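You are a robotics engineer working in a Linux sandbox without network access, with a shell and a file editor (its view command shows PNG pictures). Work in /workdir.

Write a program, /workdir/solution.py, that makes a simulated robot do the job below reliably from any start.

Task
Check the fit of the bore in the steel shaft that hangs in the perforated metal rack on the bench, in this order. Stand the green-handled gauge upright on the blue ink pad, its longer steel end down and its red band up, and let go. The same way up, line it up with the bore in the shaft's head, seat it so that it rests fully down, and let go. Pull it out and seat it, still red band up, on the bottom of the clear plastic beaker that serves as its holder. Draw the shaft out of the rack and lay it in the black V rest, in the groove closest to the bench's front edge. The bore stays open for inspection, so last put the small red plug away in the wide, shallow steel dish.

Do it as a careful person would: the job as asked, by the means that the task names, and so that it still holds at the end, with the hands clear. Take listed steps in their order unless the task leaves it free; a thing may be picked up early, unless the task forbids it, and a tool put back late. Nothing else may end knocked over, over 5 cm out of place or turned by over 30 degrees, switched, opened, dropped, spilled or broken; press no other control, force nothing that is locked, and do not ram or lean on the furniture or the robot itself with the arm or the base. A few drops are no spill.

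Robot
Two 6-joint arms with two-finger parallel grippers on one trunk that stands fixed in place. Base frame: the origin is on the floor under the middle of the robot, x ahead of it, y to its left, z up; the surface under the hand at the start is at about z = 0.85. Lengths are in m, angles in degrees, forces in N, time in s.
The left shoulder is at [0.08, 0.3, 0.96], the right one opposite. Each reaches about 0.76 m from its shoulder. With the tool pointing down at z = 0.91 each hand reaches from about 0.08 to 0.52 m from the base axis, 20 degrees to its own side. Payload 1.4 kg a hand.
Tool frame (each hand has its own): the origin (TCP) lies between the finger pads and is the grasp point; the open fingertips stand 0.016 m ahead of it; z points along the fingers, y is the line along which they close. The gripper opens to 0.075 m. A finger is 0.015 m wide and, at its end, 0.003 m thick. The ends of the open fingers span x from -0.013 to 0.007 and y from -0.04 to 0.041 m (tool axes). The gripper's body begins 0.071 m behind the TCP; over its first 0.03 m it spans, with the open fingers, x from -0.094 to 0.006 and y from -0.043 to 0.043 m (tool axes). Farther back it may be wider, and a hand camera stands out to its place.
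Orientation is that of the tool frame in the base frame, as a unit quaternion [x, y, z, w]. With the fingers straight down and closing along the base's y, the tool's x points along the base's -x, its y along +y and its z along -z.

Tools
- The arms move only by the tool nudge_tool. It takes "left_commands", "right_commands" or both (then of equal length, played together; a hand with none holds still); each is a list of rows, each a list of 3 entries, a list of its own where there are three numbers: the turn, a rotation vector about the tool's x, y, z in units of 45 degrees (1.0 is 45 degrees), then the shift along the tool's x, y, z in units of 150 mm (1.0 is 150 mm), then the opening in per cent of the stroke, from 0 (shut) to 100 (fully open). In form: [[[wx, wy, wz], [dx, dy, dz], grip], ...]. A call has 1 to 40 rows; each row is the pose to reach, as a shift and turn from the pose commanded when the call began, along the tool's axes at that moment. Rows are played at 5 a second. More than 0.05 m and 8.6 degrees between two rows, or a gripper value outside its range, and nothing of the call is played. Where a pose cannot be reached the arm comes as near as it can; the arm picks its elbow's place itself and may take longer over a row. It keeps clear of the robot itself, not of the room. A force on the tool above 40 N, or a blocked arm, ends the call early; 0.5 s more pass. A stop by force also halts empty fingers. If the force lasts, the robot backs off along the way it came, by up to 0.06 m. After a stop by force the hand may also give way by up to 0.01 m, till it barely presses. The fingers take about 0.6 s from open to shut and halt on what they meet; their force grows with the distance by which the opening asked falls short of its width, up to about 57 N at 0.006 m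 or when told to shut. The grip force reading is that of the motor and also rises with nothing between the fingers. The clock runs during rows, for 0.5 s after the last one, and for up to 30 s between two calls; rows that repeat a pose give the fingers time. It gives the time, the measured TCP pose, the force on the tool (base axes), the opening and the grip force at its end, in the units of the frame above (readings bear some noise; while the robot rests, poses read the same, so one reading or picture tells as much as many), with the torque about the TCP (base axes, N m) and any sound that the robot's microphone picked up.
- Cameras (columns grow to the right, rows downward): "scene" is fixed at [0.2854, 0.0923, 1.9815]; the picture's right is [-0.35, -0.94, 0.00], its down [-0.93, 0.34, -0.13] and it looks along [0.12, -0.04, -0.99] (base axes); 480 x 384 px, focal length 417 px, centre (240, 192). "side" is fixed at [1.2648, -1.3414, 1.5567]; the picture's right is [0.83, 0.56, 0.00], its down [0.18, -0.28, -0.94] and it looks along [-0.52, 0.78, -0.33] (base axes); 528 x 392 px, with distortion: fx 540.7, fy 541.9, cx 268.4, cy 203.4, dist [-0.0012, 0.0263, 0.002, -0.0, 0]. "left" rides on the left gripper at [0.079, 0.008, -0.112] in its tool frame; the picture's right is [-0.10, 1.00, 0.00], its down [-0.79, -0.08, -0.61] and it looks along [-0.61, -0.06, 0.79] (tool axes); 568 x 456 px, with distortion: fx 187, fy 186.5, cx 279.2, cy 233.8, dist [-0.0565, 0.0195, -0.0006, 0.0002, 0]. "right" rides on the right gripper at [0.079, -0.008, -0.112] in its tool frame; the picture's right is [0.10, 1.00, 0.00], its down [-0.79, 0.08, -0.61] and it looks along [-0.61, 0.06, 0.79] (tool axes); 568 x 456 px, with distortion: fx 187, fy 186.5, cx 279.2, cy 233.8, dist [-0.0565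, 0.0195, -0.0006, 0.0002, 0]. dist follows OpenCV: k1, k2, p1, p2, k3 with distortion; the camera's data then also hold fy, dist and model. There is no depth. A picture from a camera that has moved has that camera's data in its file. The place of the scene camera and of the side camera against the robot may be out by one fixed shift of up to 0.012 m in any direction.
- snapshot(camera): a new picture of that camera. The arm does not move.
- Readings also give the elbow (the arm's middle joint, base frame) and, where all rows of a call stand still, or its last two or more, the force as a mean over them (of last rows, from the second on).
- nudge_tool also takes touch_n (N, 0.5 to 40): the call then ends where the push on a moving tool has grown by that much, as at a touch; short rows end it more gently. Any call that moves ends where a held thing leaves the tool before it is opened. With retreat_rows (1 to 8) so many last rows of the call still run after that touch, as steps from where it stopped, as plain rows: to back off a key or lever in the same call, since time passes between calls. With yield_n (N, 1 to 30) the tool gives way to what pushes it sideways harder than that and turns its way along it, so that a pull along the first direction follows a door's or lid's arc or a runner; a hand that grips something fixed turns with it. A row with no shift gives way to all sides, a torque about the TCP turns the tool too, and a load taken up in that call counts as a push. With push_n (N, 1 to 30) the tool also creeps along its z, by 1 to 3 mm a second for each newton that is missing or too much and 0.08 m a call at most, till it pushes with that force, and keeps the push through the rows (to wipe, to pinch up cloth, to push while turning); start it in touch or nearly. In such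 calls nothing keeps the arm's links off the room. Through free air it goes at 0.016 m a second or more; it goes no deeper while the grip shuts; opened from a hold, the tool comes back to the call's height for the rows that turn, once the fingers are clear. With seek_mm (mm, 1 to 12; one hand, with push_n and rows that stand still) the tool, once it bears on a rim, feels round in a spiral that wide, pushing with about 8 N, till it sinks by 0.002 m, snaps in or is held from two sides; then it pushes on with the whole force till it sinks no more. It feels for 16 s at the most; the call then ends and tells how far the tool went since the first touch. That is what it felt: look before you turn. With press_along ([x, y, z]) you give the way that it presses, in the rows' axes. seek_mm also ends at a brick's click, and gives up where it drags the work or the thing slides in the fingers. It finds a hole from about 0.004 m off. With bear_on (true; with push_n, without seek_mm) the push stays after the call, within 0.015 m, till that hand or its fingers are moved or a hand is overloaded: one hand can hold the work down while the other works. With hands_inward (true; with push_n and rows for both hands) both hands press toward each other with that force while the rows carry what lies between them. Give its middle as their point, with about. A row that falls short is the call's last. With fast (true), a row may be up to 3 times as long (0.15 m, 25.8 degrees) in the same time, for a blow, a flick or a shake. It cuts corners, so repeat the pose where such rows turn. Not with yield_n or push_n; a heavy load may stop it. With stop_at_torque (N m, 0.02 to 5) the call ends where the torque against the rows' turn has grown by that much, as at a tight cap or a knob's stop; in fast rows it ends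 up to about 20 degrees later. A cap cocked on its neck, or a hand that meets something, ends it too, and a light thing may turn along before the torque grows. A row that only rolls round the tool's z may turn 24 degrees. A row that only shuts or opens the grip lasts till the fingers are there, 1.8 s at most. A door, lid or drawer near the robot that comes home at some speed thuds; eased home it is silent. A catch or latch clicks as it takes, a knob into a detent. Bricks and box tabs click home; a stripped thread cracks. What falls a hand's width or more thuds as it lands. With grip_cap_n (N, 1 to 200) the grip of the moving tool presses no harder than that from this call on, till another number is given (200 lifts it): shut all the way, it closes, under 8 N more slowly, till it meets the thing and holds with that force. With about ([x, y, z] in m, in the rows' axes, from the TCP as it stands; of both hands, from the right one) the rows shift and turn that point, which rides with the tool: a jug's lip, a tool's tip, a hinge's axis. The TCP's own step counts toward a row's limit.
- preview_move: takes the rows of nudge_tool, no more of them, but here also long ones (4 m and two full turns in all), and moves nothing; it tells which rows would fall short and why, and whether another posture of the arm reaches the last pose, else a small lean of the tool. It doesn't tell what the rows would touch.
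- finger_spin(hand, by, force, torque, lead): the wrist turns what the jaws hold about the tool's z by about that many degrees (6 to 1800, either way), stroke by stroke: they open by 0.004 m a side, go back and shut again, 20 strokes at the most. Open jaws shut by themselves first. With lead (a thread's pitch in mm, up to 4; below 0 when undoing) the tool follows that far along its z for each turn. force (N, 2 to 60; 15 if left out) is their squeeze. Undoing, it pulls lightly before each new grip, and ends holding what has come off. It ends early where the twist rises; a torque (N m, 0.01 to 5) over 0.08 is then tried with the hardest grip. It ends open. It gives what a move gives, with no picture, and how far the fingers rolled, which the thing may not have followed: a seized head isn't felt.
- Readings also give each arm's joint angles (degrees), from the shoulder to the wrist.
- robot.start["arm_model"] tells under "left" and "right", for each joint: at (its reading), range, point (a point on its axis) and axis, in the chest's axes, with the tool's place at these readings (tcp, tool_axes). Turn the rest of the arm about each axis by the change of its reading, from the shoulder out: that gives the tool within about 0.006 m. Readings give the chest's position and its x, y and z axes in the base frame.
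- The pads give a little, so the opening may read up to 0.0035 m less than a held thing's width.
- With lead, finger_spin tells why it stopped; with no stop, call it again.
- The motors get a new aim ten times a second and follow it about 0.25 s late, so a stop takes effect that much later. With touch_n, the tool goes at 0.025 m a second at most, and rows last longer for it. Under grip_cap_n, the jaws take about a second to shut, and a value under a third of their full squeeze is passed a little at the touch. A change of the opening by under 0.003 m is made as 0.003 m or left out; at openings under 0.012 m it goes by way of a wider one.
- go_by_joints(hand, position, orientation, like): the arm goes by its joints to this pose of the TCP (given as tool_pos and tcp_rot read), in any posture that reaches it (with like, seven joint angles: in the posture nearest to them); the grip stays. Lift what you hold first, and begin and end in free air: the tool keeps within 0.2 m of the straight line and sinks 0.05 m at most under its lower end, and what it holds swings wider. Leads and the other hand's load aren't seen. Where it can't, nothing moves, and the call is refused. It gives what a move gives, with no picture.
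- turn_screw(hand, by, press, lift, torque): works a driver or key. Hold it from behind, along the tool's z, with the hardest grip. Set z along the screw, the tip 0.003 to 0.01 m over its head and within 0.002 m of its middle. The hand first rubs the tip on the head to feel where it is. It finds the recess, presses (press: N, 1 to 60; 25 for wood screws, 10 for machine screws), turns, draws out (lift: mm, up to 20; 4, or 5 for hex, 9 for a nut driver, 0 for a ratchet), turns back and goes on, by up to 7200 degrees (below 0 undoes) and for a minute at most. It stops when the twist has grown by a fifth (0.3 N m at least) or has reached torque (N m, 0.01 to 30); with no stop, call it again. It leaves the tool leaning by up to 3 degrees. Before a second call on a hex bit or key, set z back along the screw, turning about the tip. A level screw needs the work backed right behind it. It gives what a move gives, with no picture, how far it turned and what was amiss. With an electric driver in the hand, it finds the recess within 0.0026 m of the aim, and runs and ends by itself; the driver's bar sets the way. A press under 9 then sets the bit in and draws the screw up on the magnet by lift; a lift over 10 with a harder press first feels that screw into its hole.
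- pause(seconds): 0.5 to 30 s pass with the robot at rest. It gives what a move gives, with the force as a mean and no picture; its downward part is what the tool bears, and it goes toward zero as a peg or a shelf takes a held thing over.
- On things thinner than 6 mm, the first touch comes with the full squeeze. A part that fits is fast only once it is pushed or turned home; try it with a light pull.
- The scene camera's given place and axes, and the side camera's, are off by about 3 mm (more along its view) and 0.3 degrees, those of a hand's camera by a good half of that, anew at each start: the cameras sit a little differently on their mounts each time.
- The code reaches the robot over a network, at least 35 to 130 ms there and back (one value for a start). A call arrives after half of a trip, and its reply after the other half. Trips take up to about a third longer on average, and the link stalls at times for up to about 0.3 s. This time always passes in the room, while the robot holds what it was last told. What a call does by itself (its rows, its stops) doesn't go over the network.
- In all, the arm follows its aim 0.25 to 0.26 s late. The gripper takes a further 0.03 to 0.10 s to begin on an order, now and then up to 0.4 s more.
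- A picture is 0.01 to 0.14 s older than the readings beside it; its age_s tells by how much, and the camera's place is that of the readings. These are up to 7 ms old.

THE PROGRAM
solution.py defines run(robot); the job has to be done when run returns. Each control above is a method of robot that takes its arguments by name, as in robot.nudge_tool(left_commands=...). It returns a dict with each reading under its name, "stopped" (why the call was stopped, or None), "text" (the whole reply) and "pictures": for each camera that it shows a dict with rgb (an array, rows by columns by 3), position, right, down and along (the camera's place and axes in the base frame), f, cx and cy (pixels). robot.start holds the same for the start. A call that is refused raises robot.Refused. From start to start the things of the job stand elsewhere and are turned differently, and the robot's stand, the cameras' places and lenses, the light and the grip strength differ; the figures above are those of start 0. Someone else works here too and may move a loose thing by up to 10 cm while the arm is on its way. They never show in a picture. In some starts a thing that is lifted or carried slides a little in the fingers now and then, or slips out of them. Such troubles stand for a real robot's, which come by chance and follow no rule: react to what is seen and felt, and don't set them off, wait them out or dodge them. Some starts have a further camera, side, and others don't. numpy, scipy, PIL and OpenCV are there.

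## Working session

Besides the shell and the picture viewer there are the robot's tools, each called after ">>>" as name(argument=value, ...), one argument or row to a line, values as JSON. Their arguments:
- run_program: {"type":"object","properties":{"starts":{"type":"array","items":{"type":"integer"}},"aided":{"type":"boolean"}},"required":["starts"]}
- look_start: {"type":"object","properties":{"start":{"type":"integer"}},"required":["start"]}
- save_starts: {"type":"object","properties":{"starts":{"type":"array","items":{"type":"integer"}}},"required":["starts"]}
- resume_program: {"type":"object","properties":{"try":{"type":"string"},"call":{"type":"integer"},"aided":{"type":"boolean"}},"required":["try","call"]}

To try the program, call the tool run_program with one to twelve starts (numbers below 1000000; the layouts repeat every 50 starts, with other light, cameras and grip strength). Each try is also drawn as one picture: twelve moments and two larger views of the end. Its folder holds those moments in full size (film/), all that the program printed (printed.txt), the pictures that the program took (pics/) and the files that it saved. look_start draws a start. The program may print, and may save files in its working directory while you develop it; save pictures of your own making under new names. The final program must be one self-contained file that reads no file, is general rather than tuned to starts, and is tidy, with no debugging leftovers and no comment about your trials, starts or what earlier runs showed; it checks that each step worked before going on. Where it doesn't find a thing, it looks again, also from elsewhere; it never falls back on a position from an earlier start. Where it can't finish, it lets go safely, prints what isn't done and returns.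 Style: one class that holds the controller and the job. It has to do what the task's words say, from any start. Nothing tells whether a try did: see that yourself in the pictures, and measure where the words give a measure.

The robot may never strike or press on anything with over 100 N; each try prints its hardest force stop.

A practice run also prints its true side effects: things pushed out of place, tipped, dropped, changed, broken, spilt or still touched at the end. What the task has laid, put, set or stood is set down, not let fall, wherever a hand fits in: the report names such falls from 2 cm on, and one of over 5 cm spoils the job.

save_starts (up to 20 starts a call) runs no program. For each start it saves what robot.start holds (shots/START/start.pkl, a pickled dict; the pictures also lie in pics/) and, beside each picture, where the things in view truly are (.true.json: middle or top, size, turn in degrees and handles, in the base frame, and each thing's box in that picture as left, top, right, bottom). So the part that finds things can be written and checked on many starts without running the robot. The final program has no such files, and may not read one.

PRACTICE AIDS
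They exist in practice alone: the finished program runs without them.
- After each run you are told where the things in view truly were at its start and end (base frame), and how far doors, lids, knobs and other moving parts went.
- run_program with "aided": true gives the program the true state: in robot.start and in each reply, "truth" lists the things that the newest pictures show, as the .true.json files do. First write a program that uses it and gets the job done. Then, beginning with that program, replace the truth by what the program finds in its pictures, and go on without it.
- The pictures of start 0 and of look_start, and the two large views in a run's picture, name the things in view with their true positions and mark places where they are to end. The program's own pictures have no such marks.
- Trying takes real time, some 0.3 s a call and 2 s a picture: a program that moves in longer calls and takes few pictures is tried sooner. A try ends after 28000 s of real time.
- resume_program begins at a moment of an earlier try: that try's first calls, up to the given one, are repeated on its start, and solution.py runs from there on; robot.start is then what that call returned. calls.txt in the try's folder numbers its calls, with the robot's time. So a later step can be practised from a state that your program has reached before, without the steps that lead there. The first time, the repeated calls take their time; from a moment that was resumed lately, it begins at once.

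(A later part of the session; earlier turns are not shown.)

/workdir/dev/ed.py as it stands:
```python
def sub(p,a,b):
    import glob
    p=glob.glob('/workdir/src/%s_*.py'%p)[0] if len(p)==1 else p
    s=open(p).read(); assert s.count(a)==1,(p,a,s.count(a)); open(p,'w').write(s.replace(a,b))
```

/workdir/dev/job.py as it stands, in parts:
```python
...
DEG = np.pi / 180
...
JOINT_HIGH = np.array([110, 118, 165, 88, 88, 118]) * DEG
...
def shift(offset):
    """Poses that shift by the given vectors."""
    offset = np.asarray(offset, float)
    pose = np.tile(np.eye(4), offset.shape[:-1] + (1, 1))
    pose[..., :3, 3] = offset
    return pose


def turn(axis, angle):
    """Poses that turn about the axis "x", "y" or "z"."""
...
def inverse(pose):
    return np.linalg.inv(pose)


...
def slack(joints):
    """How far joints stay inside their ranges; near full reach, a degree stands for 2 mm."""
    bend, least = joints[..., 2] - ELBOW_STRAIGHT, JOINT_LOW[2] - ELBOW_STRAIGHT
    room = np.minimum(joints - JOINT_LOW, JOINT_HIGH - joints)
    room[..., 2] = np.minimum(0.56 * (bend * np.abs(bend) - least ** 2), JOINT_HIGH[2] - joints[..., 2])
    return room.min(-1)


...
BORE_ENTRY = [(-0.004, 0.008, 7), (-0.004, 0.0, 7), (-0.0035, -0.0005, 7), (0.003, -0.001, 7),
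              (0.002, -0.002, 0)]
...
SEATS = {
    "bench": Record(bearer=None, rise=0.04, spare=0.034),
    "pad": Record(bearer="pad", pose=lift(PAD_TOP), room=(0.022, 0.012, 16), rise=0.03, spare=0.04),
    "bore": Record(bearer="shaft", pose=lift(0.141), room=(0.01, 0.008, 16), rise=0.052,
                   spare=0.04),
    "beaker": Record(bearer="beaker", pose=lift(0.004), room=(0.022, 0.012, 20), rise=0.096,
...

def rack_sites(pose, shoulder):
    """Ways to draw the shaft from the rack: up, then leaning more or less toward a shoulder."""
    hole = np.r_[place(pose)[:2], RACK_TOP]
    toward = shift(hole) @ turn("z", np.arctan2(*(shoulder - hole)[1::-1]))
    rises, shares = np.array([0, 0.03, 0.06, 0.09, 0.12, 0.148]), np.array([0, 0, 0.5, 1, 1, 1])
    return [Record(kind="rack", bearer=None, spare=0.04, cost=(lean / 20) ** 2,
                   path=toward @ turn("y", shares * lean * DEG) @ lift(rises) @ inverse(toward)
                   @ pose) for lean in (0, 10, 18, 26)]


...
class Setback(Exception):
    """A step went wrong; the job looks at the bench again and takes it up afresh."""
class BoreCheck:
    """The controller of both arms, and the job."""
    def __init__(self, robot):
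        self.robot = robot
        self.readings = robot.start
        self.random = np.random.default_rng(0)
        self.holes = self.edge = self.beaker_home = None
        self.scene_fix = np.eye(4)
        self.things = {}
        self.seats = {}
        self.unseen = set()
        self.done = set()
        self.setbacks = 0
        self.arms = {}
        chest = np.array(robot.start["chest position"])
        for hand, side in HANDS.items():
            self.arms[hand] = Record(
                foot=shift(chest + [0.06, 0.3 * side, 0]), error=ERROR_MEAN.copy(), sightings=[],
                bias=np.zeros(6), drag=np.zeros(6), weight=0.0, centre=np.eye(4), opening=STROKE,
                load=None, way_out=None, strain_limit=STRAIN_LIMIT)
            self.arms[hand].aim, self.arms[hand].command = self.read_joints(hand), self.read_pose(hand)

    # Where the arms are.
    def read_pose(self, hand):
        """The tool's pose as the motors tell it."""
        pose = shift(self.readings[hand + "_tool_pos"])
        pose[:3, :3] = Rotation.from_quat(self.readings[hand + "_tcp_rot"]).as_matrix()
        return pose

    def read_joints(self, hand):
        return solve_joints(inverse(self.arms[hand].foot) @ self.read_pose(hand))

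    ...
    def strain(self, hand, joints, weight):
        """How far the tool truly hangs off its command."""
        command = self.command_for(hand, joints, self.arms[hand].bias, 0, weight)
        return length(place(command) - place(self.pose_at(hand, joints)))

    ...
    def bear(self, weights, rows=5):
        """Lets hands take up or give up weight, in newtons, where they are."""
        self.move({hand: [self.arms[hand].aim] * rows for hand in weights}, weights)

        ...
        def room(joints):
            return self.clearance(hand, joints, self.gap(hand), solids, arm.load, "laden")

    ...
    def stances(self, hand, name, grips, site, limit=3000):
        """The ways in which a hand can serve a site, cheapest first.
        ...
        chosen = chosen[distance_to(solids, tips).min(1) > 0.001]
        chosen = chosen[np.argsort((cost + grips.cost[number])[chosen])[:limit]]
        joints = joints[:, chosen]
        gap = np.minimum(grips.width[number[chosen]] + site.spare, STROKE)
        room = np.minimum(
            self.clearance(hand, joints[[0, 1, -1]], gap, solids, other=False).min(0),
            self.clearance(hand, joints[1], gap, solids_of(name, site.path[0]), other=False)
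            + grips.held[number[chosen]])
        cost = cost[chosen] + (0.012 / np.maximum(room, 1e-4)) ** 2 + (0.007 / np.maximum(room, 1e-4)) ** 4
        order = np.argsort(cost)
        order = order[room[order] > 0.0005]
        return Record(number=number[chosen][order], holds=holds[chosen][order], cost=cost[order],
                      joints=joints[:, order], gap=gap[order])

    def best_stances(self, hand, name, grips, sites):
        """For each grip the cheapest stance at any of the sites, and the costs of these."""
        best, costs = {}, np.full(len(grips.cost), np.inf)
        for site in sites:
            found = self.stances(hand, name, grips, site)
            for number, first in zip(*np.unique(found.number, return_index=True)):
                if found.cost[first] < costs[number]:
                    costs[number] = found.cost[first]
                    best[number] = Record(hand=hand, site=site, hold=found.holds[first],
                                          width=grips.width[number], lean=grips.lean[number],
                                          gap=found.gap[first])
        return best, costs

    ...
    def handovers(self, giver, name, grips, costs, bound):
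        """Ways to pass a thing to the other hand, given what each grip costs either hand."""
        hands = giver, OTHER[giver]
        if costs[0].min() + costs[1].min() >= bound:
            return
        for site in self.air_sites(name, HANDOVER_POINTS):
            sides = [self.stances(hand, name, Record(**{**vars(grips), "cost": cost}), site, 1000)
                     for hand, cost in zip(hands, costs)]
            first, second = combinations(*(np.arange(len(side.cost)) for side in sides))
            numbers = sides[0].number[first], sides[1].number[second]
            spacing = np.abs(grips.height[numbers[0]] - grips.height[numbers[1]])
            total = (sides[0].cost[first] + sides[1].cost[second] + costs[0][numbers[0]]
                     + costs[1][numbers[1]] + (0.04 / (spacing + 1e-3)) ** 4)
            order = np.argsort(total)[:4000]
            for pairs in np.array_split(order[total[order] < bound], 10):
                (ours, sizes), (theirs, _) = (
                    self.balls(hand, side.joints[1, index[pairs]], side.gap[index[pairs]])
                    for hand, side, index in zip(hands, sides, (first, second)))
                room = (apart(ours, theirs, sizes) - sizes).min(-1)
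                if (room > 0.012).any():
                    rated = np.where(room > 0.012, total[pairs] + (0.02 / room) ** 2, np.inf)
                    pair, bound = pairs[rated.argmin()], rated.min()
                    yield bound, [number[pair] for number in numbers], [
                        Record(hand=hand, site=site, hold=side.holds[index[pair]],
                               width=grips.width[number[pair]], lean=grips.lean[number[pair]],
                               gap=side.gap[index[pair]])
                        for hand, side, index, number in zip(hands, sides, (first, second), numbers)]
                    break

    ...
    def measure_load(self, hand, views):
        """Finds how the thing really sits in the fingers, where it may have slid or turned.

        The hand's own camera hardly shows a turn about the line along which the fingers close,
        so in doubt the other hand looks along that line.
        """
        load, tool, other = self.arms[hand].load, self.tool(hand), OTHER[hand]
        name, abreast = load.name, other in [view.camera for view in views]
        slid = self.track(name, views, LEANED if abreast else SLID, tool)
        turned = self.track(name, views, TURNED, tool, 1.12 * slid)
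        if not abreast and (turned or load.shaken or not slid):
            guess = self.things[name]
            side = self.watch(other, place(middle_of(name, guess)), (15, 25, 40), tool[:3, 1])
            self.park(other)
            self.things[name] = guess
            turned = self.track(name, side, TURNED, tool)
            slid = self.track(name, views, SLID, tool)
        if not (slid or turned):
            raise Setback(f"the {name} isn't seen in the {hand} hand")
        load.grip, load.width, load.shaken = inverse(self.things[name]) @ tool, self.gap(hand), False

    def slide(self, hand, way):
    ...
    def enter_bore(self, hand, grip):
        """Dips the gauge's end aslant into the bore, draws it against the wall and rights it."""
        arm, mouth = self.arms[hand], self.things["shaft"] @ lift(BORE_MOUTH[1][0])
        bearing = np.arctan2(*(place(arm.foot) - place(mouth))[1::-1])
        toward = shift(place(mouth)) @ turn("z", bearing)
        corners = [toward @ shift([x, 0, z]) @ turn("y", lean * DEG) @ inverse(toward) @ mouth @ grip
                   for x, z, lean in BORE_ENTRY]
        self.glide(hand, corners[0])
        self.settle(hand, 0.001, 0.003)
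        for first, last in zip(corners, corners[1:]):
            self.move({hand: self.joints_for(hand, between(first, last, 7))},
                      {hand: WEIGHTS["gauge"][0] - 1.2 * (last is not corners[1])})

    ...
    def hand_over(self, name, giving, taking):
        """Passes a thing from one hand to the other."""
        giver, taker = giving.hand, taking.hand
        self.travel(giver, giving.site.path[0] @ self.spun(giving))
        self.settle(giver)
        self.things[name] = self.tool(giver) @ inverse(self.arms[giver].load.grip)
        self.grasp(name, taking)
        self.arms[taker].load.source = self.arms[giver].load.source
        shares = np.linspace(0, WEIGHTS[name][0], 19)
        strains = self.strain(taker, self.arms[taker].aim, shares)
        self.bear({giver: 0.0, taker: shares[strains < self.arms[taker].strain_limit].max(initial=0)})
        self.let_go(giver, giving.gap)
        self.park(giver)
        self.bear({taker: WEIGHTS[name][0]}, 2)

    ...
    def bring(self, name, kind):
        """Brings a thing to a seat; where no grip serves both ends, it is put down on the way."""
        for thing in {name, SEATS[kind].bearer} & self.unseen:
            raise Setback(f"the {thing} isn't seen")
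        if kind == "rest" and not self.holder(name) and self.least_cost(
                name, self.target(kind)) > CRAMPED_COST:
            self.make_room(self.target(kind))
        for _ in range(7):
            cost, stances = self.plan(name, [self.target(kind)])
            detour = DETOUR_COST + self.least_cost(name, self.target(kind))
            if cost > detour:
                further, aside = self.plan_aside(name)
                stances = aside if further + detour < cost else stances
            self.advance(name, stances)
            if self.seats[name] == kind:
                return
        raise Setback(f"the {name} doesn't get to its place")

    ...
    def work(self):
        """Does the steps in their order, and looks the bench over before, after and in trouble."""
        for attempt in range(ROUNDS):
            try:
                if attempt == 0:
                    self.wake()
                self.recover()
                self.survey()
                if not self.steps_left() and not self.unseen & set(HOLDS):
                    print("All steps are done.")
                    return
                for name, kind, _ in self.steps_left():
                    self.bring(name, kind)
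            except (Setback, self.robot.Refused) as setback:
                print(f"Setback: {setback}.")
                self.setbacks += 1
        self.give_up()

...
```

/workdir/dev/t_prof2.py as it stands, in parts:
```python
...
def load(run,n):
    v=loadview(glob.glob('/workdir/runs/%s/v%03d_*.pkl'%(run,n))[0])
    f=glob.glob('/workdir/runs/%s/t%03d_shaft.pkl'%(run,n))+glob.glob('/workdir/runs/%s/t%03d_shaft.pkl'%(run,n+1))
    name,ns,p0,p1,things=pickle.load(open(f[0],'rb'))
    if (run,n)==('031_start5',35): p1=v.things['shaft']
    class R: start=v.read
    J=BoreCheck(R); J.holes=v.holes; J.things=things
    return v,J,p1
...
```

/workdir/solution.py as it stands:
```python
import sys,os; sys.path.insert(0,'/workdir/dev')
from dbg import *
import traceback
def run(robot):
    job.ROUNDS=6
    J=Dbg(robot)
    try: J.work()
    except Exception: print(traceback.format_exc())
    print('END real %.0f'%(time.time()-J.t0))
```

```bash
cd /workdir/dev; cat > /tmp/e.py <<'EOF'
from ed import sub
sub('a','''    room[..., 2] = np.minimum(0.56 * (bend * np.abs(bend) - least ** 2), JOINT_HIGH[2] - joints[..., 2])
''','''    room[..., 2] = np.minimum(0.56 * (bend * np.abs(bend) - least ** 2),
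                              JOINT_HIGH[2] - joints[..., 2])
''')
sub('d','''            self.arms[hand] = Record(
''','''            arm = self.arms[hand] = Record(
''')
sub('d','''            self.arms[hand].aim, self.arms[hand].command = self.read_joints(hand), self.read_pose(hand)
''','''            arm.aim, arm.command = self.read_joints(hand), self.read_pose(hand)
''')
sub('d','''        self.readings = robot.start
''','''        self.readings = robot.start
        self.troubles = Setback, robot.Refused, ValueError, LookupError, cv2.error
''')
sub('f','''        cost = cost[chosen] + (0.012 / np.maximum(room, 1e-4)) ** 2 + (0.007 / np.maximum(room, 1e-4)) ** 4
''','''        tightness = 1 / np.maximum(room, 1e-4)
        cost = cost[chosen] + (0.012 * tightness) ** 2 + (0.007 * tightness) ** 4
''')
sub('f','''                        Record(hand=hand, site=site, hold=side.holds[index[pair]],
                               width=grips.width[number[pair]], lean=grips.lean[number[pair]],
                               gap=side.gap[index[pair]])
                        for hand, side, index, number in zip(hands, sides, (first, second), numbers)]
''','''                        stance_of(hand, site, grips, side, index[pair])
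                        for hand, side, index in zip(hands, sides, (first, second))]
''')
sub('f','''                    best[number] = Record(hand=hand, site=site, hold=found.holds[first],
                                          width=grips.width[number], lean=grips.lean[number],
                                          gap=found.gap[first])
''','''                    best[number] = stance_of(hand, site, grips, found, first)
''')
sub('b','''def rack_sites(pose, shoulder):
''','''def stance_of(hand, site, grips, stances, index):
    """One out of a list of the ways in which a hand can serve a site."""
    number = stances.number[index]
    return Record(hand=hand, site=site, hold=stances.holds[index], gap=stances.gap[index],
                  width=grips.width[number], lean=grips.lean[number])


def rack_sites(pose, shoulder):
''')
sub('g','''        load.grip, load.width, load.shaken = inverse(self.things[name]) @ tool, self.gap(hand), False
''','''        load.grip, load.width = inverse(self.things[name]) @ tool, self.gap(hand)
        load.shaken = False
''')
sub('g','''        corners = [toward @ shift([x, 0, z]) @ turn("y", lean * DEG) @ inverse(toward) @ mouth @ grip
                   for x, z, lean in BORE_ENTRY]
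''','''        upright = inverse(toward) @ mouth @ grip
        corners = [toward @ shift([x, 0, z]) @ turn("y", lean * DEG) @ upright
                   for x, z, lean in BORE_ENTRY]
''')
sub('g','''        strains = self.strain(taker, self.arms[taker].aim, shares)
        self.bear({giver: 0.0, taker: shares[strains < self.arms[taker].strain_limit].max(initial=0)})
''','''        bearable = self.strain(taker, self.arms[taker].aim, shares) < self.arms[taker].strain_limit
        self.bear({giver: 0.0, taker: shares[bearable].max(initial=0)})
''')
sub('g','''            except (Setback, self.robot.Refused) as setback:
                print(f"Setback: {setback}.")
                self.setbacks += 1
''','''            except self.troubles as trouble:
                print(f"Setback: {trouble}.")
                self.setbacks += 1
''')
sub('g','''            except (Setback, self.robot.Refused) as setback:
                print(f"Setback: {setback}.")
''','''            except self.troubles as trouble:
                print(f"Setback: {trouble}.")
''')
sub('g','''        for thing in {name, SEATS[kind].bearer} & self.unseen:
            raise Setback(f"the {thing} isn't seen")
''','''        for thing in name, SEATS[kind].bearer:
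            if thing in self.unseen:
                raise Setback(f"the {thing} isn't seen")
''')
EOF
PYTHONPATH=. python /tmp/e.py
cat > build.py <<'EOF'
import glob,sys
def build():
    s=''.join(open(f).read() for f in sorted(glob.glob('/workdir/src/[a-z]_*.py')))
    open('/workdir/dev/job.py','w').write(s); return s
if __name__=='__main__':
    s=build()
    if 'final' in sys.argv:
        open('/workdir/solution.py','w').write(s+'\n\ndef run(robot):\n    BoreCheck(robot).work()\n')
EOF
cp ../solution.py drive_last.py; python build.py final; awk 'length>100{print FILENAME":"FNR": "length}' ../solution.py; python -m pyflakes ../solution.py; python -m pycodestyle --max-line-length=100 ../solution.py | head; cd ..; python -c "import solution"; tail -5 solution.py; cat dev/dbg.py
```

```text
            print(f"Not seen at the end: the {name}.")


def run(robot):
    BoreCheck(robot).work()
import sys,time,pickle
sys.path.insert(0,'/workdir/dev')
import job
from job import *
from cam import truth
np.set_printoptions(precision=4,suppress=True,linewidth=200)
def mm(v): return (np.asarray(v)*1e3).round(1)
def dg(v): return (np.asarray(v)/DEG).round(2)
class Dbg(BoreCheck):
    def __init__(s,robot,log=True):
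        if log: sys.stdout=open('log.txt','w',buffering=1)
        s.n=0; s.T={}; s.t0=time.time(); s.ncall=0; s.data=[]; s.verbose=True
        if 'truth' in robot.start: s.T.update(truth(robot.start['truth']))
        super().__init__(robot)
    def call(s,control,commands,**k):
        t=time.time(); s.ncall+=1
        try: o=super().call(control,commands,**k)
        except (Setback,s.robot.Refused) as e:
            if not isinstance(e,Setback): s.ncall-=1
            print('   #%d !!'%s.ncall,control,e); raise
        if o.get('truth'): s.T.update(truth(o['truth']))
        if s.verbose:
            s.data.append((s.ncall,control,{h:(solve_joints(inverse(a.foot)@a.command),s.read_joints(h),s.readings[h+'_ft_force'],s.readings[h+'_ft_torque'],a.aim,a.weight,a.load and a.load.name,place(a.centre)) for h,a in s.arms.items()}))
            if s.ncall%10==0: pickle.dump(s.data,open('data.pkl','wb'))
        if control!='snapshot' and s.verbose:
            for h in HANDS:
                if h+'_commands' in k or k.get('hand')==h:
                    a=s.arms[h]; q=s.read_joints(h)
                    print('   #%d t%.1f %s n%d'%(s.ncall,o['time'],h[0],len(k.get(h+'_commands',[]))),'at',mm(place(s.tool(h))),'miss',mm(place(links(q)[-1])-place(links(a.aim)[-1])),'dq',dg(q-a.aim).round(1),'gap %.1f w%.1f'%(1e3*s.gap(h),a.weight),s.held(h))
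        return o
    def held(s,h):
        l=s.arms[h].load; t=l and s.T.get(TN[l.name])
        return '' if not t else 'T%s/%s'%(mm(t['c']+s.bore0).astype(int),t.get('tilt'))
    def mark(s,what,args):
        d={k:v for k,v in vars(s).items() if k not in('robot','readings','data')}
        pickle.dump((d,what,args),open('s%03d_%s.pkl'%(s.ncall,what),'wb'))
    def restore(s,run,n,what):
        import glob
        d,what,args=pickle.load(open(glob.glob('/workdir/runs/%s/s%03d_%s.pkl'%(run,n,what))[0],'rb')); vars(s).update(d); return args
    def look(s,camera):
        v=super().look(camera); s.keep(v); return v
    def keep(s,v):
        v.n=s.n; d=dict(vars(v)); d['fields']={}; d['T']=dict(s.T); d['holes']=s.holes; d['things']=pickle.loads(pickle.dumps(s.things)); d['read']={k:x for k,x in s.readings.items() if k not in('pictures','truth','text')}
        d['tools']={h:s.tool(h) for h in HANDS}; d['loads']={h:s.arms[h].load for h in HANDS}
        pickle.dump(d,open('v%03d_%s.pkl'%(s.n,v.camera),'wb')); print('   #%d look'%s.ncall,s.n,v.camera); s.n+=1
    def sight(s,v):
        p0=v.pose; ok=super().sight(v); e=s.arms[v.camera].error
        d=untwist(inverse(p0)@v.pose); r=untwist(inverse(s.camera_pose(v,e))@v.pose)
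        print('   sight',ok,'change',dg(d[:3]),mm(d[3:]),'resid',dg(r[:3]),mm(r[3:]),'err',dg(e[:6]),mm(e[6:9]),dg(e[9:12]),mm(e[12:]))
        if ok:
            f='v%03d_%s.pkl'%(v.n,v.camera); x=pickle.load(open(f,'rb')); x['pose0']=x['pose']; x['pose']=v.pose; pickle.dump(x,open(f,'wb'))
        return ok
    def rel(s,name):
        t=s.T.get(TN[name]); 
        if t is None or 'bore0' not in vars(s): return ''
        p=s.things[name]; c=place(p@lift(MID.get(name,0))); e=c-t['c']-s.bore0
        if name in('pad','beaker','dish','rest'): e[2]=0
        return 'err %s tilt %.1f true %s'%(mm(e),np.arccos(np.clip(p[2,2],-1,1))/DEG,t.get('tilt'))
    def track(s,name,views,spread,pivot=None,least=0):
        p0=s.things[name]; ok=super().track(name,views,spread,pivot,least)
        if least and not ok: print('   no better %.2f'%LAST[1]); return ok
        d=untwist(inverse(p0)@s.things[name]); p=s.things[name]
        print(' track',name,[v.n for v in views],bool(ok),'q %.2f'%LAST[1],'moved',mm(place(p)-place(p0)),dg(d[:2]),s.rel(name))
        pickle.dump((name,[v.n for v in views],p0,LAST[0],dict(s.things)),open('t%03d_%s.pkl'%(views[-1].n,name),'wb')); return ok
    def locate(s,name,views):
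        if 'bore0' not in vars(s) and 'bore' in s.T: s.bore0=np.r_[(s.holes[2]-s.T['bore']['c'])[:2],0]
        t=time.time(); QS.clear(); p,ok=super().locate(name,views); old=dict(s.things)
        if p is not None: s.things[name]=p; print(' locate',name,ok,mm(place(p)).round(),s.rel(name),s.seat_of(name),'q',np.sort(QS)[::-1][:4].round(2),'n',len(QS),'%.0fs'%(time.time()-t))
        s.things=old; return p,ok
    def plan(s,name,target):
        t=time.time(); c,P=super().plan(name,target); print('PLAN',name,target[0].kind if target else '-','c%.1f'%c,' | '.join(desc(s,x) for x in P if x) if P else None,'%.1fs'%(time.time()-t)); return c,P
for m in ['bring','grasp','take','hand_over','line_up','set_down','draw_out','look_closer','recover','survey','make_room']:
    def wrap(m):
        def f(s,*a,**k):
            if m in('bring','take','hand_over','line_up','set_down','recover'): s.mark(m,a)
            print('  >',m,*[x for x in a if isinstance(x,(str,dict))]); return getattr(BoreCheck,m)(s,*a,**k)
        return f
    setattr(Dbg,m,wrap(m))
TN={'gauge':'green plug gauge','plug':'red bore plug','pad':'ink pad_top','beaker':'plastic beaker','dish':'steel parts dish','rest':'black V rest front groove_top','shaft':'steel shaft'}
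MID={'gauge':0.0685,'shaft':0.09,'plug':0.017}
QS=[]; LAST=[None,0]; _fit=job.fit
def _lfit(*a,**k):
    r=_fit(*a,**k); LAST[:]=r; QS.append(r[1]); return r
job.fit=_lfit
def desc(J,st):
    p=st.site.path[0]@st.hold; q=J.joints_for(st.hand,p); pitch=np.arcsin(-p[2,2])
    return '%s:%s g%3.0f l%4.0f p%3.0f q5%4.0f q6%4.0f'%(st.hand[0],st.site.kind,1e3*st.hold[2,3],st.lean/DEG,pitch/DEG,q[4]/DEG,q[5]/DEG)
def loadview(f): return Record(**pickle.load(open(f,'rb')))
python3.13: No module named pyflakes
python3.13: No module named pycodestyle
```

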